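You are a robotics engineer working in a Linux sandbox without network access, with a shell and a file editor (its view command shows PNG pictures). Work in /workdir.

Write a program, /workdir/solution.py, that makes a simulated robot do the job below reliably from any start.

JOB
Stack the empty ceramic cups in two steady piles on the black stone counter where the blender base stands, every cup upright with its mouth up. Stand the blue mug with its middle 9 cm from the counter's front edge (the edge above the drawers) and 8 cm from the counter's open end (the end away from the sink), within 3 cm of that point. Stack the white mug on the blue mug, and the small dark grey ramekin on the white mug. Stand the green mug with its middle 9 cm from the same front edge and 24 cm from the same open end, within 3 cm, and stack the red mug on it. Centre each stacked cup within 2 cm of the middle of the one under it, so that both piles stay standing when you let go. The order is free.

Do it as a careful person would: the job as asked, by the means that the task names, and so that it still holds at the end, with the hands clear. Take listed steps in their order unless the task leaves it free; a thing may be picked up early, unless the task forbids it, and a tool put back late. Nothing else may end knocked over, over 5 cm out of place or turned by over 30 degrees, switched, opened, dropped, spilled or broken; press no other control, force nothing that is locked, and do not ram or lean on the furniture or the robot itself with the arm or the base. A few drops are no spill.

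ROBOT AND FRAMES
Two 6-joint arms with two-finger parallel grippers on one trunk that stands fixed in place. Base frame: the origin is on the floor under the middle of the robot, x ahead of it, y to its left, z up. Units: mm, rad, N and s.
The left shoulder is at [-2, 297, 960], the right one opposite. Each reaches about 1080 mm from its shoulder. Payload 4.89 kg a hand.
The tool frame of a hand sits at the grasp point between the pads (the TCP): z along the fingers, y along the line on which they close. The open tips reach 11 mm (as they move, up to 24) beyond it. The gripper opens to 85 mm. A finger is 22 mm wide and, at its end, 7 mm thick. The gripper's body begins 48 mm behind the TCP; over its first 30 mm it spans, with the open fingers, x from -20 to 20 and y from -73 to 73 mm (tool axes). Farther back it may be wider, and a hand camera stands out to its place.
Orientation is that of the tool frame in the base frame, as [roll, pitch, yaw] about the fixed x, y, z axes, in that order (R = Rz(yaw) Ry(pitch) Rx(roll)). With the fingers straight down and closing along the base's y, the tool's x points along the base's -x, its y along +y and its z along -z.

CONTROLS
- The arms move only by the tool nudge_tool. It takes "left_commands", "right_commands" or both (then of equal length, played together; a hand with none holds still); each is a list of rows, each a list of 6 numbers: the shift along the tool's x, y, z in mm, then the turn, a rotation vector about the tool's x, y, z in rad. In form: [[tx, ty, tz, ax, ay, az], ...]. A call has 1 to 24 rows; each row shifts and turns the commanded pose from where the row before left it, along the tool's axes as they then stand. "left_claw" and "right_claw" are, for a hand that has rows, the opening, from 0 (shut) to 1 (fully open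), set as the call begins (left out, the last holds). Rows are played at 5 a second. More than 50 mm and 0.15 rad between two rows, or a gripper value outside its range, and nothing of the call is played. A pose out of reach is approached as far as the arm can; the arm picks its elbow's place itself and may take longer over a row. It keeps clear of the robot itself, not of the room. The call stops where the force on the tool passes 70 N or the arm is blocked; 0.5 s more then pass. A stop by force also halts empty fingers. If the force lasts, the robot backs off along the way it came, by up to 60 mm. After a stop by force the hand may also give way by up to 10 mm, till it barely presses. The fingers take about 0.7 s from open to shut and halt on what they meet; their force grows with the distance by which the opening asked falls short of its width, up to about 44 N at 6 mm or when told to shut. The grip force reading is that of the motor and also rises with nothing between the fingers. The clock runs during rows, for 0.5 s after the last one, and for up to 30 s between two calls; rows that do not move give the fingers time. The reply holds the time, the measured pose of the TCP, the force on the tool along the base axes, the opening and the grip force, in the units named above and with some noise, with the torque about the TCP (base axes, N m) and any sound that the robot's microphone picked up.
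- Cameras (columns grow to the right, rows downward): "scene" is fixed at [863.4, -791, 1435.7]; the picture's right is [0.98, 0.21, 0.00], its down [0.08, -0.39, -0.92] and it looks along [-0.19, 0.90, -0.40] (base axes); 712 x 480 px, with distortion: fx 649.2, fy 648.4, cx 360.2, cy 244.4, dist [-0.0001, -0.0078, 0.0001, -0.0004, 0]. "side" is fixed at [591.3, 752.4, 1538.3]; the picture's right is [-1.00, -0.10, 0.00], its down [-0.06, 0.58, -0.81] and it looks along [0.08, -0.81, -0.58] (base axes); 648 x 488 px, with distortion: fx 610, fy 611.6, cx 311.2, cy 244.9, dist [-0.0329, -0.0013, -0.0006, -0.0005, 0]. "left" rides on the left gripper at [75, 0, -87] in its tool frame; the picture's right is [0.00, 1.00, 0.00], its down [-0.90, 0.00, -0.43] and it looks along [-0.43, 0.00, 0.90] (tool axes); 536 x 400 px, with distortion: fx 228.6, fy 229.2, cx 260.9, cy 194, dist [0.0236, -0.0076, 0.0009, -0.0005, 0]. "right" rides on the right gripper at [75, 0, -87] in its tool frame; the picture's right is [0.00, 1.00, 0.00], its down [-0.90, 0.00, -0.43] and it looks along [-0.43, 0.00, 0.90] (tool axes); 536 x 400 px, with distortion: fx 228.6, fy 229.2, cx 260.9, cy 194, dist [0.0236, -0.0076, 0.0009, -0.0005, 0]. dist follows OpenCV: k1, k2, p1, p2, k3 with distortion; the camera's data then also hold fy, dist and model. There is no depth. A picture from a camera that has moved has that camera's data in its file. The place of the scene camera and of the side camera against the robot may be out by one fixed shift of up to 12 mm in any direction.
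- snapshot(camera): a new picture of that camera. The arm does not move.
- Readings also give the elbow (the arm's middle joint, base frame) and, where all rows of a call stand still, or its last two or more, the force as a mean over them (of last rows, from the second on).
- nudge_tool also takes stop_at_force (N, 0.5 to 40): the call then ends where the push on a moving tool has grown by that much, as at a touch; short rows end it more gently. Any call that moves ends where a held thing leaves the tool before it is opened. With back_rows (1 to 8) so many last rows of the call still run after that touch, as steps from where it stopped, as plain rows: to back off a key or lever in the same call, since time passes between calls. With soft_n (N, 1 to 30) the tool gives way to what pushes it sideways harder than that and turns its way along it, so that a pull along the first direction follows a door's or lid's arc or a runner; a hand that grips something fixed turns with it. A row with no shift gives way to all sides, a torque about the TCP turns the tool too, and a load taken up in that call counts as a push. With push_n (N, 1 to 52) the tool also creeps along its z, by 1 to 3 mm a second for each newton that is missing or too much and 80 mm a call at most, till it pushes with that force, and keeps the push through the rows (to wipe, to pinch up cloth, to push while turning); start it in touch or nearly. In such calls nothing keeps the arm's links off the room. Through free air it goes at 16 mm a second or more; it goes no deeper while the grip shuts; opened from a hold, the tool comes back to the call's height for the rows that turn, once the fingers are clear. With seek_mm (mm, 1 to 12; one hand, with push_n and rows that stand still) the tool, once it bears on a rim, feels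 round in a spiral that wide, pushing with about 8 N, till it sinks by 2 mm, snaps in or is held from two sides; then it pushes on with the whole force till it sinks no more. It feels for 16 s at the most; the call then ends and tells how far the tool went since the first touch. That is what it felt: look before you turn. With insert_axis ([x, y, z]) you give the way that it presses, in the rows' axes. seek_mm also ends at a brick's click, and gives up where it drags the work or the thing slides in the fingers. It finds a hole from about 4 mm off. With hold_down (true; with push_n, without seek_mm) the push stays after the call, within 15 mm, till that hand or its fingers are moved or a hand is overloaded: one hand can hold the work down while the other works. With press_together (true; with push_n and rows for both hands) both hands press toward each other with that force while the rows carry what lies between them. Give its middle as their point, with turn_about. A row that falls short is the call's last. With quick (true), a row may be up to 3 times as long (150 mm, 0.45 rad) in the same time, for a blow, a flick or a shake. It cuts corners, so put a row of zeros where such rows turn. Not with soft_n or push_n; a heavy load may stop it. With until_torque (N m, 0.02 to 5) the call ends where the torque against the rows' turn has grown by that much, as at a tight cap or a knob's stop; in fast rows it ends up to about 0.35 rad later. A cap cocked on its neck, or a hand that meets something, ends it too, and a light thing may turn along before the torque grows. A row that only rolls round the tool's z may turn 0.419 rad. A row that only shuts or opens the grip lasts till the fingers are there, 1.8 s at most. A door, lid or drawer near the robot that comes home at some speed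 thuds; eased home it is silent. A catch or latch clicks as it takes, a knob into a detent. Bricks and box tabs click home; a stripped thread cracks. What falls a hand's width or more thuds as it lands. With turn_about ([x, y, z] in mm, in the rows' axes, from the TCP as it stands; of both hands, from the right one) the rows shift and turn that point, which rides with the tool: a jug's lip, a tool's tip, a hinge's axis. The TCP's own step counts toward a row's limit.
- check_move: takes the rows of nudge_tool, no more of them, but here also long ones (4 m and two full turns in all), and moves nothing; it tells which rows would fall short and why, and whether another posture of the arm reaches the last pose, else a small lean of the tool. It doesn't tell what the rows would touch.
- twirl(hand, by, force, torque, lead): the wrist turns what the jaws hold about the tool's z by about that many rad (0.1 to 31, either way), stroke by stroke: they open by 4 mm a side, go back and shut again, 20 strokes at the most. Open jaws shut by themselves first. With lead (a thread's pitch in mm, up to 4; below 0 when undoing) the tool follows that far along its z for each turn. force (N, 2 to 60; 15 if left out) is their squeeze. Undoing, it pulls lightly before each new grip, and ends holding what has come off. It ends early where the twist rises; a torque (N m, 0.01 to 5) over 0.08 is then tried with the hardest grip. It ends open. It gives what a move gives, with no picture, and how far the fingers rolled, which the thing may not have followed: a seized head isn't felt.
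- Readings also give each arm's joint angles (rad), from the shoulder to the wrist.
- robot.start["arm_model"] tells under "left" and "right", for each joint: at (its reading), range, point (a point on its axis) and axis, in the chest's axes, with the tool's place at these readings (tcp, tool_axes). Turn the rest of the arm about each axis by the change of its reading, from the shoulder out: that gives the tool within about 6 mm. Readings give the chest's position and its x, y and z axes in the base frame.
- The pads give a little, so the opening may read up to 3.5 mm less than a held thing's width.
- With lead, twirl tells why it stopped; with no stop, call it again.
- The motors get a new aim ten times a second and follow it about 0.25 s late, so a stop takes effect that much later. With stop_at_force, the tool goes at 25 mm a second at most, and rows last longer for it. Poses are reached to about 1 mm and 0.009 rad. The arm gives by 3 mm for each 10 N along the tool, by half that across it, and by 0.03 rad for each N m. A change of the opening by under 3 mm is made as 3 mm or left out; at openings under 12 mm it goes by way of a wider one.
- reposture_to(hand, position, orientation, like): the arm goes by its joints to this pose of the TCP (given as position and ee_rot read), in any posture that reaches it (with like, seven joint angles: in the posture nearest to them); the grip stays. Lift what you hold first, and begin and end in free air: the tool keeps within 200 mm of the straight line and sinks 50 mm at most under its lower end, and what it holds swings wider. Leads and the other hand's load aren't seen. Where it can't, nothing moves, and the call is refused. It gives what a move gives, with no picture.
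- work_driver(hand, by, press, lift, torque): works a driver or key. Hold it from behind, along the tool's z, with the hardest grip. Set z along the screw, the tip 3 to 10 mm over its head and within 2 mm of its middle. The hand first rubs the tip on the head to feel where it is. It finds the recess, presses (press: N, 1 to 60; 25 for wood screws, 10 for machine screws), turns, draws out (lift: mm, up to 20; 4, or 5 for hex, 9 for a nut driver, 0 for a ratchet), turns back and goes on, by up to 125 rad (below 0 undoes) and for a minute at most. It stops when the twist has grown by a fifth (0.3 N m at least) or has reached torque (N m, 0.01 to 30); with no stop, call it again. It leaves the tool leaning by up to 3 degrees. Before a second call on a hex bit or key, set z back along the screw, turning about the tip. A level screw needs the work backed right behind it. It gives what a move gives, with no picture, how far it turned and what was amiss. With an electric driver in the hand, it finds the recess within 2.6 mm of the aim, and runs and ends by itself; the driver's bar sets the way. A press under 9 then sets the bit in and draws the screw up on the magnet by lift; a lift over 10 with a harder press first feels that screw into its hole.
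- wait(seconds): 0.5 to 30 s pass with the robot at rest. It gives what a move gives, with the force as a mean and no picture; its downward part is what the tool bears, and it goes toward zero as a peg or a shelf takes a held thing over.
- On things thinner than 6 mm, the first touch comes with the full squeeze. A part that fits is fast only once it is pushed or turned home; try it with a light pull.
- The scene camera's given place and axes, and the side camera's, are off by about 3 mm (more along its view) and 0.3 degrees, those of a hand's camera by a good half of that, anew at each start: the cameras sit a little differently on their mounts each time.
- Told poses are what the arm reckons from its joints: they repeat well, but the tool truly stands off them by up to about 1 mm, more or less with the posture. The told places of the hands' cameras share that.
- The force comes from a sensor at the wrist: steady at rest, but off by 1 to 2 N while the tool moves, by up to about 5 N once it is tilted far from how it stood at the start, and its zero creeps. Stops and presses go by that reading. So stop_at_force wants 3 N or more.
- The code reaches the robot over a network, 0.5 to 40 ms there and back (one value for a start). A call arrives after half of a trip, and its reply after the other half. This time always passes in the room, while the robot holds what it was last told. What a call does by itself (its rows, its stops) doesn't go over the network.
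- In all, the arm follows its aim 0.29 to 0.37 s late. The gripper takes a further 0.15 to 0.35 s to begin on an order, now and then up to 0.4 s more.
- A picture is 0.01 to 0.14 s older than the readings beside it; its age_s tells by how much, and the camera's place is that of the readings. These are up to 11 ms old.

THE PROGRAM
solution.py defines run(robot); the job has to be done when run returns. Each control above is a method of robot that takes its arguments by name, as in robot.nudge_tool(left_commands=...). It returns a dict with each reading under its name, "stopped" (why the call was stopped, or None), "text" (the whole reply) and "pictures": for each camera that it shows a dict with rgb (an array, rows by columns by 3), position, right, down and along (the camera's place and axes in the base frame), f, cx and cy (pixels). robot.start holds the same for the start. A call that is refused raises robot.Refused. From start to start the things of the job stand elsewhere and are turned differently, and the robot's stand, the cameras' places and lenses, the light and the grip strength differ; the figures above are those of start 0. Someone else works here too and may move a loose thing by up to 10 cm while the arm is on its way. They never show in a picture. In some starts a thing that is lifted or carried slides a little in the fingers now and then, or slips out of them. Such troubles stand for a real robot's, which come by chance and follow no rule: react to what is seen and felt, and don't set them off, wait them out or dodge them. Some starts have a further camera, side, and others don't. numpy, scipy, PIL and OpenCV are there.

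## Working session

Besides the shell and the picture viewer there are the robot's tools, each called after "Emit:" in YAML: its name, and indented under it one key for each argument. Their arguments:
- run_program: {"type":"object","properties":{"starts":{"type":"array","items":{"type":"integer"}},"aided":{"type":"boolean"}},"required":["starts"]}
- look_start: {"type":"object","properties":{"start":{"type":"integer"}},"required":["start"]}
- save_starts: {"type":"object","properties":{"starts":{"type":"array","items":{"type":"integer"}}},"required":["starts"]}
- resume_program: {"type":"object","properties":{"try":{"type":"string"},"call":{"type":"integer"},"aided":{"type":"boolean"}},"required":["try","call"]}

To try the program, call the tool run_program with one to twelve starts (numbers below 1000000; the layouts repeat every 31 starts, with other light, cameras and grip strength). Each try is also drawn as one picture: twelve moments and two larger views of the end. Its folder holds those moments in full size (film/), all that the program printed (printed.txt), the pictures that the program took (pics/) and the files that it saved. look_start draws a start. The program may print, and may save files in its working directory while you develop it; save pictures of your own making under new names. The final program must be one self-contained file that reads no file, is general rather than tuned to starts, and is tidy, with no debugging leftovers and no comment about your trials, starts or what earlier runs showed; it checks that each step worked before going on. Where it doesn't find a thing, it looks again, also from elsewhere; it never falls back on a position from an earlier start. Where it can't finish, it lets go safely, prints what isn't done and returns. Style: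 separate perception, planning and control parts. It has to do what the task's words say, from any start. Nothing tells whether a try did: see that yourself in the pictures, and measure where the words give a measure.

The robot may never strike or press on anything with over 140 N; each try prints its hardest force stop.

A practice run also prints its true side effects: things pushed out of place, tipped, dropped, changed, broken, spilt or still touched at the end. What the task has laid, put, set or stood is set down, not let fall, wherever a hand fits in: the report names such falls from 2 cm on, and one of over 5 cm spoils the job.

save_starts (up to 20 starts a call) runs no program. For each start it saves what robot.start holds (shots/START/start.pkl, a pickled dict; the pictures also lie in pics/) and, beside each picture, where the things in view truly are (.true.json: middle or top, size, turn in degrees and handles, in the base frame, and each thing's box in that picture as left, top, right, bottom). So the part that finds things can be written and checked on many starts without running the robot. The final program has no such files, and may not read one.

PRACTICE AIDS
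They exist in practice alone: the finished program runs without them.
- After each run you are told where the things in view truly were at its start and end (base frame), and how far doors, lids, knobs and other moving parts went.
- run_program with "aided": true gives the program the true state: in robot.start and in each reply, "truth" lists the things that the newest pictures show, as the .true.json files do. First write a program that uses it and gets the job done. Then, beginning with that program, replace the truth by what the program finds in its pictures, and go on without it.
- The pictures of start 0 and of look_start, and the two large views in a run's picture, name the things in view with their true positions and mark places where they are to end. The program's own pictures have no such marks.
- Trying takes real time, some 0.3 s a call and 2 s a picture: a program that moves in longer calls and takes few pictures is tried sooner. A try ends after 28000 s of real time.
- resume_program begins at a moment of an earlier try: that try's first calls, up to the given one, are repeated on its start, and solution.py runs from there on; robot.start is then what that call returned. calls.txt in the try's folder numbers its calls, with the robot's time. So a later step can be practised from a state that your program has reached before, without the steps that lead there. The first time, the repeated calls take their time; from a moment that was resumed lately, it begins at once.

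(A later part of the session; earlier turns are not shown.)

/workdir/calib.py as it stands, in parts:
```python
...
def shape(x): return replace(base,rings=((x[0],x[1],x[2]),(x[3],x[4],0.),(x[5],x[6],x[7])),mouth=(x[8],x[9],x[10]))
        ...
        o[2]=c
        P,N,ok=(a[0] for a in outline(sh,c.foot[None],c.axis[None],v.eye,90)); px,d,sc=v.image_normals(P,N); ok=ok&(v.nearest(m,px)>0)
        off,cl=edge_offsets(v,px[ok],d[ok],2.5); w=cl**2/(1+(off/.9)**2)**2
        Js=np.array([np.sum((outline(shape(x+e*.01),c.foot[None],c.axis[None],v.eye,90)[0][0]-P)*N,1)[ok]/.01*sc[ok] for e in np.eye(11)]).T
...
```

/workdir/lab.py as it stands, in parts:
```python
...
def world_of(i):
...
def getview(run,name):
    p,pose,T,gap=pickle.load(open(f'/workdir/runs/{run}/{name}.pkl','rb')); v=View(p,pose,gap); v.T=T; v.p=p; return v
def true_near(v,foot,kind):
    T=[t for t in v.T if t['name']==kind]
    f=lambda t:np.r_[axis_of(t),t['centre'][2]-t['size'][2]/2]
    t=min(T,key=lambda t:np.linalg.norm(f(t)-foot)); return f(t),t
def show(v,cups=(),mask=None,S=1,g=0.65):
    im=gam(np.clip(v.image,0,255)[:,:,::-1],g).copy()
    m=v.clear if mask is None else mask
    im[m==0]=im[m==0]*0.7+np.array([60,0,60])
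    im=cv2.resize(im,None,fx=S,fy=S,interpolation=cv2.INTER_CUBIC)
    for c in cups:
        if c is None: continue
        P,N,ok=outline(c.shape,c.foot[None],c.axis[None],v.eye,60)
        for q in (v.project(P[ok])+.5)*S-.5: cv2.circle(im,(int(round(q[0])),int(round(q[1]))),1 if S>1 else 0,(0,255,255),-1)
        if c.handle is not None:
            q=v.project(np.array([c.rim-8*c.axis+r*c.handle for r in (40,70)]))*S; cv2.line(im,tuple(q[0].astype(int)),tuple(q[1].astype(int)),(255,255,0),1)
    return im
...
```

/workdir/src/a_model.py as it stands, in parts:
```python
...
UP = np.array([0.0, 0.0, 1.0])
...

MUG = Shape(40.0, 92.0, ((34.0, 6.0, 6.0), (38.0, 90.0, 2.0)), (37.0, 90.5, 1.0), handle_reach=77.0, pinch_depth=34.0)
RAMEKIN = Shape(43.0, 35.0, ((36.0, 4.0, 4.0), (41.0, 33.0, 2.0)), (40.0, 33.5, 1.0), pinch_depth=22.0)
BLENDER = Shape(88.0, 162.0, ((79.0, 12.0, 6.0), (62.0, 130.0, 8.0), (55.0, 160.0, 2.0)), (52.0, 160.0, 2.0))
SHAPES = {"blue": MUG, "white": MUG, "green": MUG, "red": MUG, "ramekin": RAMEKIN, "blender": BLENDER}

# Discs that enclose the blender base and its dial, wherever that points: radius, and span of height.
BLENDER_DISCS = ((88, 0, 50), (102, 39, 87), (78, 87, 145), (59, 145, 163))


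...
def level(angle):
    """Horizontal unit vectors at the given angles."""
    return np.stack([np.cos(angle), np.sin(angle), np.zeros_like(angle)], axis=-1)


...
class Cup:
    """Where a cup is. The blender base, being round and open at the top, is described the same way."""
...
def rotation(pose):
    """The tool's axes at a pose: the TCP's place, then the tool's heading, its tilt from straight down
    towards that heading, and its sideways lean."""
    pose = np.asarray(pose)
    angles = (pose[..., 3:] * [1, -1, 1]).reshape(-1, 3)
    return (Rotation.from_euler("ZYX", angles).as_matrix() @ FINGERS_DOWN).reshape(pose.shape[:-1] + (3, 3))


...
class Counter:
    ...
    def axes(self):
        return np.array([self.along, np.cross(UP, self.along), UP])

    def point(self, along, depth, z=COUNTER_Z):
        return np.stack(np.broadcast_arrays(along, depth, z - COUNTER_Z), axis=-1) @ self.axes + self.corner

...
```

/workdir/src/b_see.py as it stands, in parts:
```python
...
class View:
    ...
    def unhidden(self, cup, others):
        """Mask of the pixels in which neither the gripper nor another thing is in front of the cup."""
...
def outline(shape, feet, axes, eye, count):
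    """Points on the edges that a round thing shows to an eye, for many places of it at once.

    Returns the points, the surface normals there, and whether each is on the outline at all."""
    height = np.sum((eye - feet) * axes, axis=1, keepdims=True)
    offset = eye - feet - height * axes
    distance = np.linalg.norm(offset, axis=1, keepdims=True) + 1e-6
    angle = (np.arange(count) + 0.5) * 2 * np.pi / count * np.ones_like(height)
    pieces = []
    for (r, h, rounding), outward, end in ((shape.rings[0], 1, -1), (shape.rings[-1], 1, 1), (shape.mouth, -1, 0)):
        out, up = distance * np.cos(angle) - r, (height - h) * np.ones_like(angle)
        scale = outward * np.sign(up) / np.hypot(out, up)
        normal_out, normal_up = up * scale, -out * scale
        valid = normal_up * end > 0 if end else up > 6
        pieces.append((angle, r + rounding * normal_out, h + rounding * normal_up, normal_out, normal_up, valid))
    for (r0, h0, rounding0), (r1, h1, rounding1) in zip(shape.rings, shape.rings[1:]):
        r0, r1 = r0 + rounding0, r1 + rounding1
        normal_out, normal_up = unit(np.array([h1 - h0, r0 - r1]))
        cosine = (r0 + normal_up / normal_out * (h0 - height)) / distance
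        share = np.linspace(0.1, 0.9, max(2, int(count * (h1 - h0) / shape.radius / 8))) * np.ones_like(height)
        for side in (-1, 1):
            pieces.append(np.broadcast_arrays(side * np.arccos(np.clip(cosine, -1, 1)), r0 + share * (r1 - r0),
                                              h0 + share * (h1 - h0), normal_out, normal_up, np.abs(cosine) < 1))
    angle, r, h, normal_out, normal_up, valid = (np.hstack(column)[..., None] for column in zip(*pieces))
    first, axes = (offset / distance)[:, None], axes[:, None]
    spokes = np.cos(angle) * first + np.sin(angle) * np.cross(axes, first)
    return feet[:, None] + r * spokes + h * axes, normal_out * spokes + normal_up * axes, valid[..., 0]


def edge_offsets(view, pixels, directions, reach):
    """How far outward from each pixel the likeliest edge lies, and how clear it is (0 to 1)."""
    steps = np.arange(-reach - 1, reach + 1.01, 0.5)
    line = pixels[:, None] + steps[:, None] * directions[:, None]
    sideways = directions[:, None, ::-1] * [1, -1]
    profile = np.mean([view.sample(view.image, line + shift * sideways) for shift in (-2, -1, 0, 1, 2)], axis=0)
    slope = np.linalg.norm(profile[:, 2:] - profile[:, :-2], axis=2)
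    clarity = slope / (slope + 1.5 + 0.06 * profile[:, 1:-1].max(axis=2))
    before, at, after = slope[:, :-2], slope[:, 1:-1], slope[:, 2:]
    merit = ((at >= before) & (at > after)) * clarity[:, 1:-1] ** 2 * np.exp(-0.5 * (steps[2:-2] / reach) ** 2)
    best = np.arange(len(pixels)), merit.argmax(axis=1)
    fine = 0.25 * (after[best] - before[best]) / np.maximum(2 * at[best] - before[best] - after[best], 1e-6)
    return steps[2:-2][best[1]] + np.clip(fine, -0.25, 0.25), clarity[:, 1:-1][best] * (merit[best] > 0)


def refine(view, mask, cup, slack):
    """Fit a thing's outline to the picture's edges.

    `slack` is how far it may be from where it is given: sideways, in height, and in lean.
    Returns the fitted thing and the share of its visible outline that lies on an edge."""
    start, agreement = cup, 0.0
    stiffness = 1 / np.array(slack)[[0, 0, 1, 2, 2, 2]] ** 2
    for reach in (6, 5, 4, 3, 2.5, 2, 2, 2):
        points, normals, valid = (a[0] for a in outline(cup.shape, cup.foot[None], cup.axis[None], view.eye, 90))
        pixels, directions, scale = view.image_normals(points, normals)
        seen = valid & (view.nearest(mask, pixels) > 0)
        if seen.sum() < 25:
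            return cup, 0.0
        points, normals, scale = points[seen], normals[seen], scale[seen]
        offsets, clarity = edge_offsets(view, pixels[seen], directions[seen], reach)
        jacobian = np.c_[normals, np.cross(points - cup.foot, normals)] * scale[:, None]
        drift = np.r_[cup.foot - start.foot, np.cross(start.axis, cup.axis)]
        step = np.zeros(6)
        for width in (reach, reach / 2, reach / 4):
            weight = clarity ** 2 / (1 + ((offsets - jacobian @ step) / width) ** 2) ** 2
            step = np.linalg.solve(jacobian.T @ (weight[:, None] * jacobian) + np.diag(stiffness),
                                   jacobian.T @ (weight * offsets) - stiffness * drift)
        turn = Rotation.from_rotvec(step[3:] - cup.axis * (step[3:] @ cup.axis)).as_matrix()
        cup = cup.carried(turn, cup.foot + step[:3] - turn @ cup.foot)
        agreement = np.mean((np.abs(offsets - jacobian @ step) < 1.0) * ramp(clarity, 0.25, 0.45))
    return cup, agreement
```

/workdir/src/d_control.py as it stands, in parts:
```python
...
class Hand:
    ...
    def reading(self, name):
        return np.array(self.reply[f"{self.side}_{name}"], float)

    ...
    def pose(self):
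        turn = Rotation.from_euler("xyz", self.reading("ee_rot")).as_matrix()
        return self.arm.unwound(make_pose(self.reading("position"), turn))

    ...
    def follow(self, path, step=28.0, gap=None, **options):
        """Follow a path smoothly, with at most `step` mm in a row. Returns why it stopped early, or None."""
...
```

View /workdir/v/a.png

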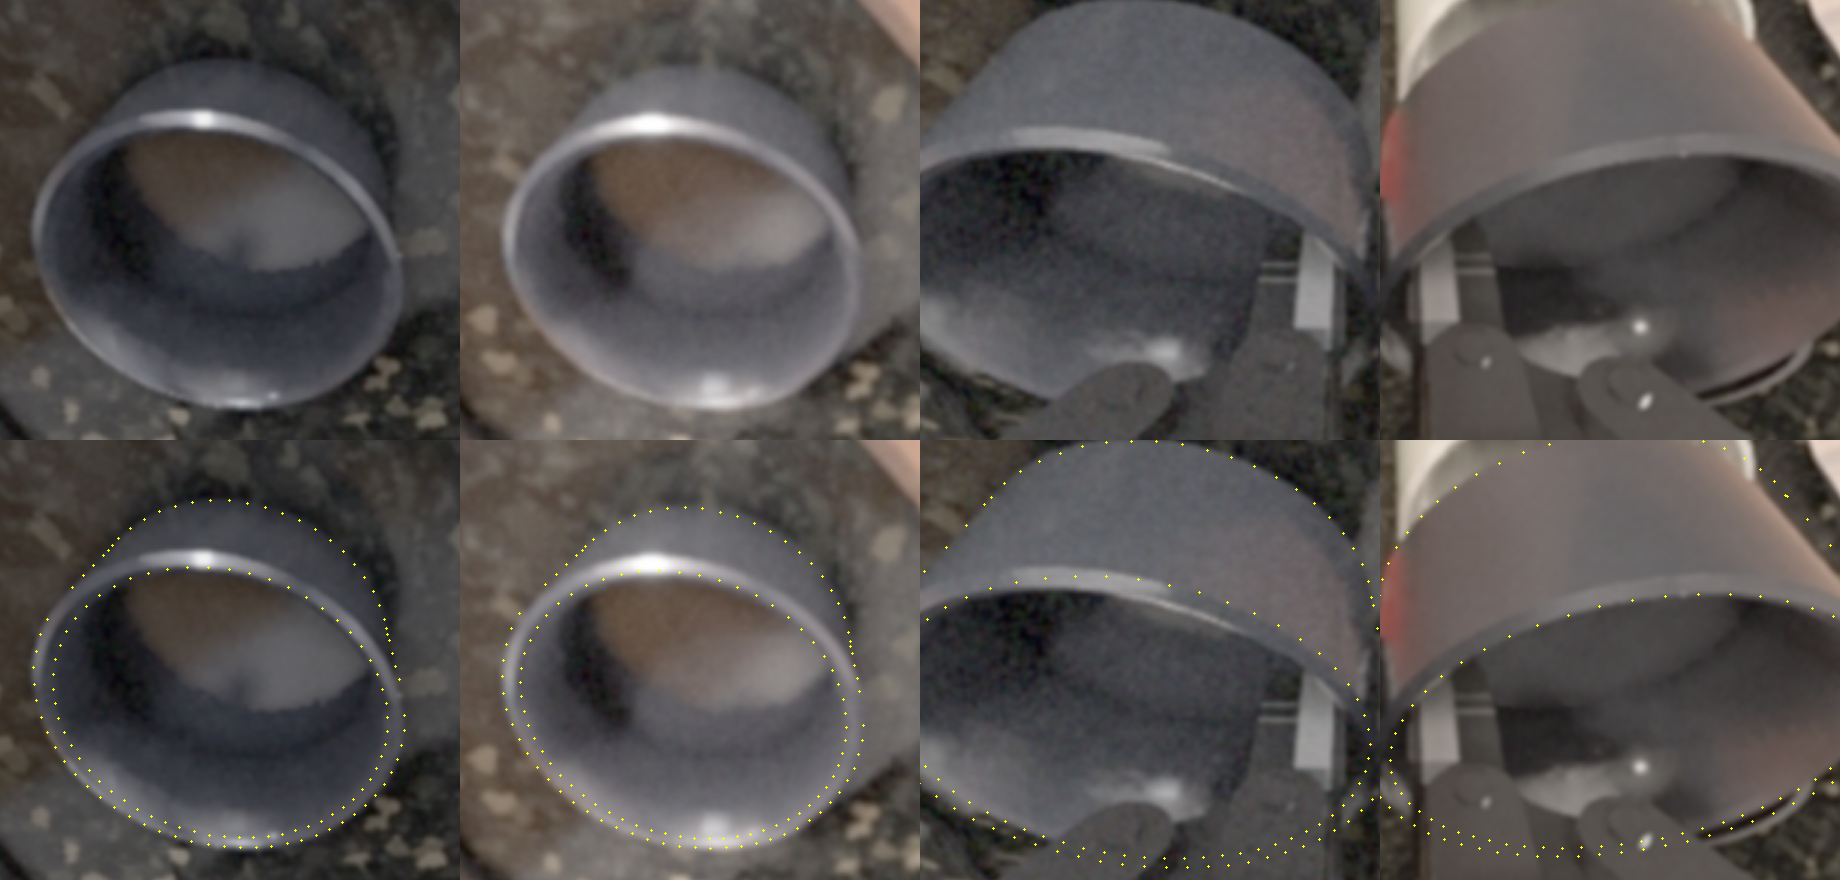

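```bash
cd /workdir; python3 - <<'E'
s=open('src/b_see.py').read()
s=s.replace('''    Returns the points, the surface normals there, and whether each is on the outline at all."""''','''    Returns the points, the surface normals there, whether each is on the outline at all, and whether on the mouth."""''')
s=s.replace("normal_out * spokes + normal_up * axes, valid[..., 0]\n","normal_out * spokes + normal_up * axes, valid[..., 0], inner\n")
s=s.replace("    first, axes = (offset / distance)[:, None], axes[:, None]\n","    inner = np.arange(angle.shape[1]) // count == 2\n    first, axes = (offset / distance)[:, None], axes[:, None]\n")
s=s.replace('''def edge_offsets(view, pixels, directions, reach):
    """How far outward from each pixel the likeliest edge lies, and how clear it is (0 to 1)."""''','''def edge_offsets(view, pixels, directions, reach, inner, coloured):
    """How far outward from each pixel the likeliest edge lies, and how clear it is (0 to 1).

    From the lip into the mouth (`inner`), a coloured mug turns paler and anything else darker."""''')
s=s.replace('''    before, at, after =''','''    glaze = (profile.max(axis=2) + 6) / (profile.min(axis=2) + 6) if coloured else profile.mean(axis=2)
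    clarity[inner[:, None] & (glaze[:, 2:] > glaze[:, :-2])] = 0
    before, at, after =''')
s=s.replace('''        points, normals, valid = (a[0] for a in outline(cup.shape, cup.foot[None], cup.axis[None], view.eye, 90))
''','''        (points,), (normals,), (valid,), inner = outline(cup.shape, cup.foot[None], cup.axis[None], view.eye, 90)
''')
s=s.replace("edge_offsets(view, pixels[seen], directions[seen], reach)","edge_offsets(view, pixels[seen], directions[seen], reach, inner[seen], cup.name in COLOURED)")
open('src/b_see.py','w').write(s)
s=open('src/a_model.py').read()
s=s.replace("((34.0, 6.0, 6.0), (38.0, 90.0, 2.0)), (37.0, 90.5, 1.0)","((37.0, 3.6, 0.4), (38.3, 90.65, 1.6)), (35.9, 91.3, 0.0)")
s=s.replace("((36.0, 4.0, 4.0), (41.0, 33.0, 2.0)), (40.0, 33.5, 1.0)","((39.5, 0.5, 0.5), (41.5, 33.7, 1.6)), (39.8, 34.5, 0.0)")
s=s.replace("((79.0, 12.0, 6.0), (62.0, 130.0, 8.0), (55.0, 160.0, 2.0)), (52.0, 160.0, 2.0)","((80.0, 10.0, 6.0), (65.0, 130.0, 8.0), (56.0, 160.0, 2.0)), (52.0, 161.0, 0.0)")
s=s.replace("\n\n# Discs that enclose",'\nCOLOURED = ("blue", "green", "red")\n\n# Discs that enclose')
open('src/a_model.py','w').write(s)
s=open('calib.py').read()
s=s.replace("P,N,ok=(a[0] for a in outline(sh,c.foot[None],c.axis[None],v.eye,90))","(P,),(N,),(ok,),inn=outline(sh,c.foot[None],c.axis[None],v.eye,90)").replace("d[ok],2.5)","d[ok],2.5,inn[ok],c.name in COLOURED)")
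open('calib.py','w').write(s)
s=open('lab.py').read().replace("P,N,ok=outline","P,N,ok,_=outline");open('lab.py','w').write(s)
E
python3 calib.py mug "[37,3.6,0.4,39.2,70,38.3,90.7,1.6,35.87,91.26,0.05]" | tail -1 & python3 calib.py ramekin "[39.5,.5,.5,41.9,20,41.5,33.7,1.6,39.8,34.5,0.1]" > r.txt; wait; tail -1 r.txt; python3 calib.py blender "[80,10,6,73,130,56,160,2,52,161,0]" | tail -2
cat > t2.py <<'E'
from lab import *
E=[]
for i in range(1,9):
  W=world_of(i)
  for n,b,uv in [('white','blue',(80,90)),('red','green',(240,90))]:
    if i in(7,8) and n=='white': continue
    v=getview(f'004_start{i}',n+'_over')
    f,t=true_near(v,W.counter.point(*uv,1028),'mug'); fb,tb=true_near(v,W.counter.point(*uv),'mug')
    c,a=refine(v,v.clear,Cup(n,f+np.random.randn(3)*1),(10,10,.2))
    m=v.unhidden(Cup(b,fb),[c])
    d,ab=refine(v,m,Cup(b,fb+np.random.randn(3)*[1,1,0]),(10,3,.003))
    R=rotation(v.pose); fw=level(v.pose[3]); lf=np.cross(UP,fw); B=np.array([fw,lf,UP])
    e=B@((c.foot-d.foot)-(f-fb)); E.append(e)
    print(i,n,'tilt',np.degrees(v.pose[4]).round(),'err',e,'held',B@(c.foot-f),'low',B@(d.foot-fb),round(a,2),round(ab,2),'lean',np.degrees(c.lean).round(1),t['tilt'])
print(np.mean(E,0),np.std(E,0))
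E
python3 t2.py
```

```text
6 [37.5, 3.56, 0.0, 39.08, 70.07, 38.31, 90.66, 1.5, 35.89, 91.24, 0.09] ag 0.82 154 rms 0.28 [ 1.05 -0.24 -0.14  0.41  1.  ] [1.92 1.53 2.49 2.67 0.87]
6 [40.26, -0.14, 0.0, 41.0, 20.02, 40.82, 33.91, 2.22, 43.95, 35.68, 3.09] ag 0.78 30 rms 0.31 [ 0.7   0.01 -0.44  0.68  2.07] [1.92 1.7  1.75 2.04 1.59]
5 [81.18, 3.68, 8.61, 73.42, 129.99, 57.33, 160.29, 0.0, 51.33, 161.74, 0.33] ag 0.66 24 rms 0.4 [ 2.65 -1.13 -0.03 -0.07  1.11] [3.25 3.13 1.96 3.3  0.77]
6 [81.04, 3.51, 8.72, 73.41, 129.99, 57.31, 160.36, 0.0, 51.23, 161.74, 0.25] ag 0.66 24 rms 0.41 [ 2.62 -1.12  0.09 -0.18  1.11] [3.25 3.1  1.93 3.21 0.78]
1 white tilt 10.0 err [ 1.23 -1.8   1.4 ] held [ 4.55 -3.13  1.76] low [ 3.32 -1.33  0.36] 0.62 0.77 lean 2.8 3
1 red tilt 28.0 err [ 5.86 -0.18 -2.97] held [ 4.61 -1.2   1.01] low [-1.25 -1.02  3.98] 0.95 0.6 lean 1.7 2
2 white tilt 10.0 err [ 0.01 -0.16 -0.17] held [ 0.86 -3.55  0.07] low [ 0.85 -3.39  0.24] 0.93 0.72 lean 1.2 1
2 red tilt 28.0 err [-0.59 -1.35  1.4 ] held [ 0.65 -4.13  2.26] low [ 1.25 -2.77  0.86] 0.57 0.86 lean 3.9 1
3 white tilt 10.0 err [-1.15 -0.54  1.49] held [-0.58  0.46  0.68] low [ 0.57  1.   -0.81] 0.93 0.81 lean 0.6 0
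3 red tilt 35.0 err [-1.09 -0.77  0.89] held [-0.28  0.58  0.36] low [ 0.81  1.34 -0.53] 0.9 0.79 lean 1.3 1
4 white tilt 10.0 err [-0.16 -0.09  1.34] held [ 0.55 -0.67 -1.4 ] low [ 0.71 -0.59 -2.74] 0.99 0.68 lean 0.9 1
4 red tilt 28.0 err [-0.78 -0.8   1.05] held [-2.71 -1.66 -0.17] low [-1.93 -0.85 -1.22] 0.86 0.75 lean 1.1 1
5 white tilt 10.0 err [-0.05 -0.21  0.51] held [ 0.8  -1.11 -2.46] low [ 0.85 -0.9  -2.97] 0.96 0.8 lean 0.7 1
5 red tilt 35.0 err [-0.58 -1.04  0.34] held [ 1.2  -0.82 -0.96] low [ 1.78  0.22 -1.3 ] 0.93 0.78 lean 1.0 1
6 white tilt 10.0 err [-1.3  -0.6   1.82] held [-1.23 -0.22 -0.86] low [ 0.06  0.38 -2.69] 0.95 0.75 lean 1.4 1
6 red tilt 28.0 err [ 0.95 -1.82  0.88] held [ 0.7  -1.85  0.48] low [-0.26 -0.04 -0.41] 0.52 0.8 lean 3.7 1
7 red tilt 35.0 err [-0.11 -0.38 -0.57] held [ 0.56 -2.28 -0.49] low [ 0.67 -1.9   0.08] 0.95 0.87 lean 1.0 1
8 red tilt 35.0 err [ 0.58 -1.47 -0.21] held [ 1.14 -0.76  0.96] low [0.56 0.7  1.16] 0.86 0.76 lean 1.4 2
[ 0.2  -0.8   0.51] [1.73 0.58 1.19]
```

```bash
cd /workdir; cat > src/x_test2.py <<'E'
def run(robot):
    np.set_printoptions(precision=2,suppress=True,linewidth=200)
    h=Hand(robot,'right'); g=np.r_[470,-120,1150,0.5,0.35,0]
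    h.follow([g]); p0=h.pose; R=rotation(p0); tot=np.zeros(3)
    def mv(d,n=1,still=0,**k):
        nonlocal tot
        h.reply=robot.nudge_tool(right_commands=[list(R.T@np.array(d)/n)+[0,0,0]]*n+[[0]*6]*still,**k); tot=tot+d
        e=h.pose-p0; print(d,n,still,e[:3]-tot,e[3:]*1000)
    mv([0,0,0]);mv([0,0,0],4)
    for d in ([.5,0,0],[.5,0,0],[0,1,0],[0,-1,0],[2,0,0],[-2,0,0]): mv(d)
    for d in ([0,0,-15],[0,0,15],[0,0,-15],[0,0,15],[30,0,0],[-30,0,0]): mv(d,4)
    mv([0,0,0],4)
    for d in ([0,0,-10],[0,0,-10],[0,0,10]): mv(d,10,stop_at_force=4)
    h.reply=robot.wait(seconds=1); print(h.pose-p0, h.reading('force'),h.reading('torque'))
E
cat src/a_model.py src/b_see.py src/c_plan.py src/d_control.py src/x_test2.py > solution.py
```

```text
(no output)
```

Emit:
run_program:
  starts: [4]
  aided: true

```text
start 4: the program ran to its end; ended at 31 s after 20 calls; force stops 0; side effects: none; picture: runs/005_start4/film.png
truly, at the start (base frame, mm): mug middle [825.0, -37.0, 960.0], turned -111.0 degrees; left counter top [757.0, 78.0, 914.0], turned -45.0 degrees; mug middle [763.0, -178.0, 960.0], turned 135.0 degrees; ramekin middle [824.0, 368.0, 932.0], turned 16.0 degrees; mug middle [980.0, -84.0, 960.0], turned 33.0 degrees; mug middle [937.0, 81.0, 960.0], turned 135.0 degrees; blender dial middle [601.0, 116.0, 977.0], turned to 0.0 degrees (shut 0.0, open 100.0)
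truly, at the end (base frame, mm): mug middle [825.0, -37.0, 960.0], turned -111.0 degrees; left counter top [757.0, 78.0, 914.0], turned -45.0 degrees; mug middle [763.0, -178.0, 960.0], turned 135.0 degrees; ramekin middle [824.0, 368.0, 932.0], turned 16.0 degrees; mug middle [980.0, -84.0, 960.0], turned 33.0 degrees; mug middle [937.0, 81.0, 960.0], turned 135.0 degrees; blender dial middle [601.0, 116.0, 977.0], turned to 0.0 degrees (shut 0.0, open 100.0); blender base middle [679.0, 156.0, 995.0], turned -63.0 degrees
truly, parts that move: blender dial turns from 0 (shut) to 100 (open) degrees: 0 at the start, 0 to 0 on the way, 0 at the end
[0, 0, 0] 1 0 [0.1 0.  0. ] [-0.  0.  0.]
[0, 0, 0] 4 0 [0.1 0.  0. ] [-0.  0.  0.]
[0.5, 0, 0] 1 0 [-0.4  0.   0. ] [-0.  0.  0.]
[0.5, 0, 0] 1 0 [0.3 0.4 0. ] [-0.  0.  0.]
[0, 1, 0] 1 0 [ 0.1  0.1 -0.1] [0. 0. 0.]
[0, -1, 0] 1 0 [0.3 0.2 0. ] [-0.  0.  0.]
[2, 0, 0] 1 0 [0.5 0.  0.3] [-0.  0.  0.]
[-2, 0, 0] 1 0 [0.  0.2 0. ] [-0.  0.  0.]
[0, 0, -15] 4 0 [ 0.3  0.2 -0.5] [-0.  0.  0.]
[0, 0, 15] 4 0 [ 0.5  0.  -0.4] [ 9.  0. -1.]
[0, 0, -15] 4 0 [ 0.4  0.1 -0.7] [ 9.  0. -1.]
[0, 0, 15] 4 0 [ 0.6  0.1 -0.2] [ 9.  0. -1.]
[30, 0, 0] 4 0 [ 0.2  0.2 -0.5] [ 9.  0. -1.]
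[-30, 0, 0] 4 0 [ 0.2 -0.2 -0.6] [ 7.  2. -0.]
[0, 0, 0] 4 0 [ 0.2 -0.1 -0.5] [ 9.  0. -0.]
[0, 0, -10] 10 0 [0.3 0.1 0.5] [ 9.  0. -0.]
[0, 0, -10] 10 0 [ 0.4 -0.1  1.2] [ 9.  0. -0.]
[0, 0, 10] 10 0 [ 0.2 -0.2  0. ] [ 9.  0. -0.]
[  1.2   -0.2  -10.1    0.01   0.    -0.  ] [ 1.2 -0.6  0.1] [0.07 0.17 0.04]
```

```bash
cd /workdir; ls; wc -l src/*; cat src/a_model.py src/b_see.py
```

```text
calib.py
dev.py
lab.py
pics
r.txt
runs
shots
solution.py
src
start0
t1.py
t2.py
tab.py
v
  150 src/a_model.py
  200 src/b_see.py
  291 src/c_plan.py
   52 src/d_control.py
   59 src/x_test1.py
   14 src/x_test2.py
  766 total
"""Stack four mugs and a ramekin in two piles on the kitchen counter.

Parts: the model of the cups and the room, perception, planning, control, and the job itself.
Lengths are in mm and angles in rad; places are in the robot's base frame unless said otherwise.
"""
from dataclasses import dataclass, field, replace
from functools import cached_property

import cv2
import numpy as np
from scipy import ndimage, sparse
from scipy.sparse.csgraph import dijkstra
from scipy.spatial.transform import Rotation

# ======================================================================================
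# Model: the task, the cups and the room
# ======================================================================================

UP = np.array([0.0, 0.0, 1.0])
FINGERS_DOWN = np.diag([-1.0, 1.0, -1.0])
COUNTER_Z = 914.0

# Each pile: its distance from the open end and from the front edge, and its cups from the bottom up.
PILES = (((80.0, 90.0), ("blue", "white", "ramekin")),
         ((240.0, 90.0), ("green", "red")))

# Fixed furniture as boxes: spans along the front edge (from the open end), into the depth, and in height.
FURNITURE = (((0, 1500), (0, 640), (0, COUNTER_Z)),            # counter
             ((15, 1500), (320, 640), (1368, 2200)),           # wall cabinets
             ((-100, 1500), (605, 800), (0, 2200)),            # wall, backsplash and what hangs there
             ((730, 1200), (40, 640), (0, 1330)))              # tap


@dataclass(frozen=True)
class Shape:
    """A round thing. Rings are rounded edges, each (radius, height, radius of the rounding)."""
    radius: float
    height: float
    rings: tuple            # its outside, from the foot up to the lip
    mouth: tuple            # the inner edge of the lip
    handle_reach: float = 0.0
    pinch_depth: float = 0.0        # how far the finger tips go below the rim


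MUG = Shape(40.0, 92.0, ((37.0, 3.6, 0.4), (38.3, 90.65, 1.6)), (35.9, 91.3, 0.0), handle_reach=77.0, pinch_depth=34.0)
RAMEKIN = Shape(43.0, 35.0, ((39.5, 0.5, 0.5), (41.5, 33.7, 1.6)), (39.8, 34.5, 0.0), pinch_depth=22.0)
BLENDER = Shape(88.0, 162.0, ((80.0, 10.0, 6.0), (65.0, 130.0, 8.0), (56.0, 160.0, 2.0)), (52.0, 161.0, 0.0))
SHAPES = {"blue": MUG, "white": MUG, "green": MUG, "red": MUG, "ramekin": RAMEKIN, "blender": BLENDER}
COLOURED = ("blue", "green", "red")

# Discs that enclose the blender base and its dial, wherever that points: radius, and span of height.
BLENDER_DISCS = ((88, 0, 50), (102, 39, 87), (78, 87, 145), (59, 145, 163))


def unit(v):
    return v / np.maximum(np.linalg.norm(v, axis=-1, keepdims=True), 1e-9)


def wrap(angle):
    return (angle + np.pi) % (2 * np.pi) - np.pi


def level(angle):
    """Horizontal unit vectors at the given angles."""
    return np.stack([np.cos(angle), np.sin(angle), np.zeros_like(angle)], axis=-1)


def bearing(v):
    return np.arctan2(v[..., 1], v[..., 0])


def apart(a, b):
    """Horizontal distance."""
    return np.linalg.norm(a[..., :2] - b[..., :2], axis=-1)


@dataclass
class Cup:
    """Where a cup is. The blender base, being round and open at the top, is described the same way."""
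    name: str
    foot: np.ndarray                    # middle of its underside
    axis: np.ndarray = field(default_factory=UP.copy)
    handle: np.ndarray = None           # direction of the handle, None where there is none or it is not known

    @property
    def shape(self):
        return SHAPES[self.name]

    @property
    def rim(self):
        return self.foot + self.axis * self.shape.height

    @property
    def lean(self):
        return np.arccos(np.clip(self.axis[2], -1, 1))

    def carried(self, turn, shift):
        """The cup after a rigid motion."""
        handle = None if self.handle is None else turn @ self.handle
        return Cup(self.name, turn @ self.foot + shift, turn @ self.axis, handle)


def rotation(pose):
    """The tool's axes at a pose: the TCP's place, then the tool's heading, its tilt from straight down
    towards that heading, and its sideways lean."""
    pose = np.asarray(pose)
    angles = (pose[..., 3:] * [1, -1, 1]).reshape(-1, 3)
    return (Rotation.from_euler("ZYX", angles).as_matrix() @ FINGERS_DOWN).reshape(pose.shape[:-1] + (3, 3))


def make_pose(position, turn):
    return np.r_[position, Rotation.from_matrix(turn @ FINGERS_DOWN).as_euler("ZYX") * [1, -1, 1]]


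def raised(pose, by):
    return pose + np.r_[0, 0, by, 0, 0, 0]


def to_tool(cup, pose):
    turn = rotation(pose).T
    return cup.carried(turn, -turn @ pose[:3])


def from_tool(cup, pose):
    return cup.carried(rotation(pose), pose[:3])


@dataclass
class Counter:
    corner: np.ndarray      # where the front edge meets the open end
    along: np.ndarray       # along the front edge, towards the sink

    @property
    def axes(self):
        return np.array([self.along, np.cross(UP, self.along), UP])

    def point(self, along, depth, z=COUNTER_Z):
        return np.stack(np.broadcast_arrays(along, depth, z - COUNTER_Z), axis=-1) @ self.axes + self.corner

    def local(self, points):
        """Distance from the open end, distance from the front edge, and height over the floor."""
        return (points - self.corner) @ self.axes.T + UP * COUNTER_Z


@dataclass
class World:
    counter: Counter
    cups: dict = field(default_factory=dict)


# ======================================================================================
# Perception: the counter, the cups and the blender base in the hands' pictures
# ======================================================================================

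def ramp(value, low, high):
    return np.clip((value - low) / (high - low), 0, 1)


def across(axis):
    """Two unit vectors square to an axis and to each other."""
    first = unit(np.cross(axis, [0.6, 0.8, 0.001]))
    return first, np.cross(axis, first)


def gripper_parts(gap):
    """Convex parts of the gripper, as corner points in the tool frame."""
    half, tip = gap / 2, 24 - 13 * (gap / 85) ** 2
    parts = [[(x, y, z) for x in (-21, 21) for y in (-45, 45) for z in (-47, -80)]]
    for side in (-1, 1):
        pad = [(11.5, half - 1.5, tip), (11.5, half + 8.5, tip), (11.5, half - 1.5, tip - 40), (11.5, half + 8.5, tip - 40)]
        link = [(14, half - 1.5, tip - 35), (14, half + 14, tip - 35), (14, half - 1.5, tip - 75), (20, half + 12, tip - 41),
                (20, half + 20, tip - 41), (20, 56 + half * 0.45, -66), (20, 5, -75)]
        parts += [[(s * x, side * y, z) for x, y, z in part for s in (-1, 1)] for part in (pad, link)]
    return [np.array(part, float) for part in parts]


class View:
    """A picture from a hand's camera, with the hand's pose and opening when it was taken."""

    def __init__(self, picture, pose, gap):
        self.pose = pose
        self.eye = np.array(picture["position"], float)
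        self.axes = unit(np.array([picture[key] for key in ("right", "down", "along")], float))
        self.focal = np.array([picture["f"], picture.get("fy", picture["f"])])
        self.centre = np.array([picture["cx"], picture["cy"]])
        self.distortion = np.array(picture.get("dist", np.zeros(5)), float)
        self.image = cv2.GaussianBlur(picture["rgb"].astype(np.float32), (0, 0), 0.7)
        self.clear = np.zeros(self.image.shape[:2], np.uint8)
        self.clear[3:-3, 3:-3] = 1
        for part in gripper_parts(gap):
            self.blank(self.clear, part @ rotation(pose).T + pose[:3])

    def project(self, points):
        local = (points - self.eye) @ self.axes.T
        depth = np.maximum(local[..., 2], 0.3 * np.hypot(local[..., 0], local[..., 1]) + 1e-6)
        x, y = local[..., 0] / depth, local[..., 1] / depth
        k1, k2, p1, p2, k3 = self.distortion
        r2 = np.minimum(x * x + y * y, 2.5)
        radial = 1 + r2 * (k1 + r2 * (k2 + r2 * k3))
        bent = [x * radial + 2 * p1 * x * y + p2 * (r2 + 2 * x * x), y * radial + p1 * (r2 + 2 * y * y) + 2 * p2 * x * y]
        return np.stack(bent, axis=-1) * self.focal + self.centre

    def blank(self, mask, points):
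        """Take a convex body, with a small margin, out of a mask."""
        hull = cv2.convexHull(np.round(self.project(points)).astype(np.int32))
        cv2.fillConvexPoly(mask, hull, 0)
        cv2.polylines(mask, [hull], True, 0, 5)

    def unhidden(self, cup, others):
        """Mask of the pixels in which neither the gripper nor another thing is in front of the cup."""
        mask = self.clear.copy()
        distance = np.linalg.norm(cup.rim - self.eye)
        for other in others:
            if other.name != cup.name and np.linalg.norm(other.rim - self.eye) < distance:
                for part in convex_parts(other):
                    self.blank(mask, part)
        return mask

    @staticmethod
    def nearest(layer, pixels):
        columns = np.clip(np.round(pixels[..., 0]).astype(int), 0, layer.shape[1] - 1)
        rows = np.clip(np.round(pixels[..., 1]).astype(int), 0, layer.shape[0] - 1)
        return layer[rows, columns]

    @staticmethod
    def sample(layer, pixels):
        return cv2.remap(layer, pixels.astype(np.float32), None, cv2.INTER_LINEAR, borderMode=cv2.BORDER_REPLICATE)

    def image_normals(self, points, normals):
        """For points of an outline: pixels, outward directions in the picture, and pixels per mm outward."""
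        pixels = self.project(points)
        tangent = unit(self.project(points + unit(np.cross(normals, points - self.eye))) - pixels)
        direction = np.stack([tangent[..., 1], -tangent[..., 0]], axis=-1)
        scale = np.sum(direction * (self.project(points + normals) - pixels), axis=-1)
        return pixels, direction * np.sign(scale)[..., None], np.maximum(np.abs(scale), 1e-3)

    @cached_property
    def edge_field(self):
        """Edge direction at each pixel as a doubled-angle vector, near unit length at a clear edge."""
        dx, dy = (cv2.Scharr(self.image, -1, *order, scale=1 / 32) for order in ((1, 0), (0, 1)))
        noise = 0.6 + 0.025 * cv2.GaussianBlur(self.image.max(axis=2), (0, 0), 2)
        energy = np.mean(dx * dx + dy * dy, axis=2) + noise ** 2
        return np.dstack([np.mean(dx * dx - dy * dy, axis=2) / energy, np.mean(2 * dx * dy, axis=2) / energy])

    @cached_property
    def tints(self):
        """For each thing, how well each pixel's colour suits it, from 0 to 1."""
        red, green, blue = np.moveaxis(np.log(cv2.GaussianBlur(self.image, (0, 0), 1) + 6), 2, 0)
        light = (red + green + blue) / 3
        light -= np.percentile(light[self.clear > 0], 25)
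        pale = 1 - ramp(np.ptp([red, green, blue], axis=0), 0.45, 0.7)
        return {"red": ramp(red - green - 0.8 * np.abs(green - blue), 0.3, 0.6),
                "green": ramp(green - np.maximum(red, blue), 0.1, 0.28),
                "blue": ramp(np.minimum(blue - red, 2.5 * (blue - green)), 0.25, 0.55),
                "white": pale * ramp(light, 0.45, 0.85),
                "ramekin": pale * (1 - ramp(light, 1.0, 1.5)),
                "blender": 1 - ramp(light, 0.6, 1.1)}


def convex_parts(cup):
    """Points whose hulls enclose a thing's body and its handle."""
    first, second = across(cup.axis)
    angles = np.linspace(0, 2 * np.pi, 32, endpoint=False)[:, None]
    spokes = np.cos(angles) * first + np.sin(angles) * second
    parts = [np.vstack([cup.foot + (r + rounding) * spokes + (h + side * rounding / 2) * cup.axis
                        for r, h, rounding in cup.shape.rings for side in (-1, 1)])]
    if cup.handle is not None:
        sideways = np.cross(cup.axis, cup.handle)
        parts.append(np.array([cup.rim + r * cup.handle + s * sideways - d * cup.axis
                               for r in (38, cup.shape.handle_reach) for s in (-8, 8) for d in (2, 60)]))
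    return parts


def outline(shape, feet, axes, eye, count):
    """Points on the edges that a round thing shows to an eye, for many places of it at once.

    Returns the points, the surface normals there, whether each is on the outline at all, and whether on the mouth."""
    height = np.sum((eye - feet) * axes, axis=1, keepdims=True)
    offset = eye - feet - height * axes
    distance = np.linalg.norm(offset, axis=1, keepdims=True) + 1e-6
    angle = (np.arange(count) + 0.5) * 2 * np.pi / count * np.ones_like(height)
    pieces = []
    for (r, h, rounding), outward, end in ((shape.rings[0], 1, -1), (shape.rings[-1], 1, 1), (shape.mouth, -1, 0)):
        out, up = distance * np.cos(angle) - r, (height - h) * np.ones_like(angle)
        scale = outward * np.sign(up) / np.hypot(out, up)
        normal_out, normal_up = up * scale, -out * scale
        valid = normal_up * end > 0 if end else up > 6
        pieces.append((angle, r + rounding * normal_out, h + rounding * normal_up, normal_out, normal_up, valid))
    for (r0, h0, rounding0), (r1, h1, rounding1) in zip(shape.rings, shape.rings[1:]):
        r0, r1 = r0 + rounding0, r1 + rounding1
        normal_out, normal_up = unit(np.array([h1 - h0, r0 - r1]))
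        cosine = (r0 + normal_up / normal_out * (h0 - height)) / distance
        share = np.linspace(0.1, 0.9, max(2, int(count * (h1 - h0) / shape.radius / 8))) * np.ones_like(height)
        for side in (-1, 1):
            pieces.append(np.broadcast_arrays(side * np.arccos(np.clip(cosine, -1, 1)), r0 + share * (r1 - r0),
                                              h0 + share * (h1 - h0), normal_out, normal_up, np.abs(cosine) < 1))
    angle, r, h, normal_out, normal_up, valid = (np.hstack(column)[..., None] for column in zip(*pieces))
    inner = np.arange(angle.shape[1]) // count == 2
    first, axes = (offset / distance)[:, None], axes[:, None]
    spokes = np.cos(angle) * first + np.sin(angle) * np.cross(axes, first)
    return feet[:, None] + r * spokes + h * axes, normal_out * spokes + normal_up * axes, valid[..., 0], inner


def edge_offsets(view, pixels, directions, reach, inner, coloured):
    """How far outward from each pixel the likeliest edge lies, and how clear it is (0 to 1).

    From the lip into the mouth (`inner`), a coloured mug turns paler and anything else darker."""
    steps = np.arange(-reach - 1, reach + 1.01, 0.5)
    line = pixels[:, None] + steps[:, None] * directions[:, None]
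    sideways = directions[:, None, ::-1] * [1, -1]
    profile = np.mean([view.sample(view.image, line + shift * sideways) for shift in (-2, -1, 0, 1, 2)], axis=0)
    slope = np.linalg.norm(profile[:, 2:] - profile[:, :-2], axis=2)
    clarity = slope / (slope + 1.5 + 0.06 * profile[:, 1:-1].max(axis=2))
    glaze = (profile.max(axis=2) + 6) / (profile.min(axis=2) + 6) if coloured else profile.mean(axis=2)
    clarity[inner[:, None] & (glaze[:, 2:] > glaze[:, :-2])] = 0
    before, at, after = slope[:, :-2], slope[:, 1:-1], slope[:, 2:]
    merit = ((at >= before) & (at > after)) * clarity[:, 1:-1] ** 2 * np.exp(-0.5 * (steps[2:-2] / reach) ** 2)
    best = np.arange(len(pixels)), merit.argmax(axis=1)
    fine = 0.25 * (after[best] - before[best]) / np.maximum(2 * at[best] - before[best] - after[best], 1e-6)
    return steps[2:-2][best[1]] + np.clip(fine, -0.25, 0.25), clarity[:, 1:-1][best] * (merit[best] > 0)


def refine(view, mask, cup, slack):
    """Fit a thing's outline to the picture's edges.

    `slack` is how far it may be from where it is given: sideways, in height, and in lean.
    Returns the fitted thing and the share of its visible outline that lies on an edge."""
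    start, agreement = cup, 0.0
    stiffness = 1 / np.array(slack)[[0, 0, 1, 2, 2, 2]] ** 2
    for reach in (6, 5, 4, 3, 2.5, 2, 2, 2):
        (points,), (normals,), (valid,), inner = outline(cup.shape, cup.foot[None], cup.axis[None], view.eye, 90)
        pixels, directions, scale = view.image_normals(points, normals)
        seen = valid & (view.nearest(mask, pixels) > 0)
        if seen.sum() < 25:
            return cup, 0.0
        points, normals, scale = points[seen], normals[seen], scale[seen]
        offsets, clarity = edge_offsets(view, pixels[seen], directions[seen], reach, inner[seen], cup.name in COLOURED)
        jacobian = np.c_[normals, np.cross(points - cup.foot, normals)] * scale[:, None]
        drift = np.r_[cup.foot - start.foot, np.cross(start.axis, cup.axis)]
        step = np.zeros(6)
        for width in (reach, reach / 2, reach / 4):
            weight = clarity ** 2 / (1 + ((offsets - jacobian @ step) / width) ** 2) ** 2
            step = np.linalg.solve(jacobian.T @ (weight[:, None] * jacobian) + np.diag(stiffness),
                                   jacobian.T @ (weight * offsets) - stiffness * drift)
        turn = Rotation.from_rotvec(step[3:] - cup.axis * (step[3:] @ cup.axis)).as_matrix()
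        cup = cup.carried(turn, cup.foot + step[:3] - turn @ cup.foot)
        agreement = np.mean((np.abs(offsets - jacobian @ step) < 1.0) * ramp(clarity, 0.25, 0.45))
    return cup, agreement
```

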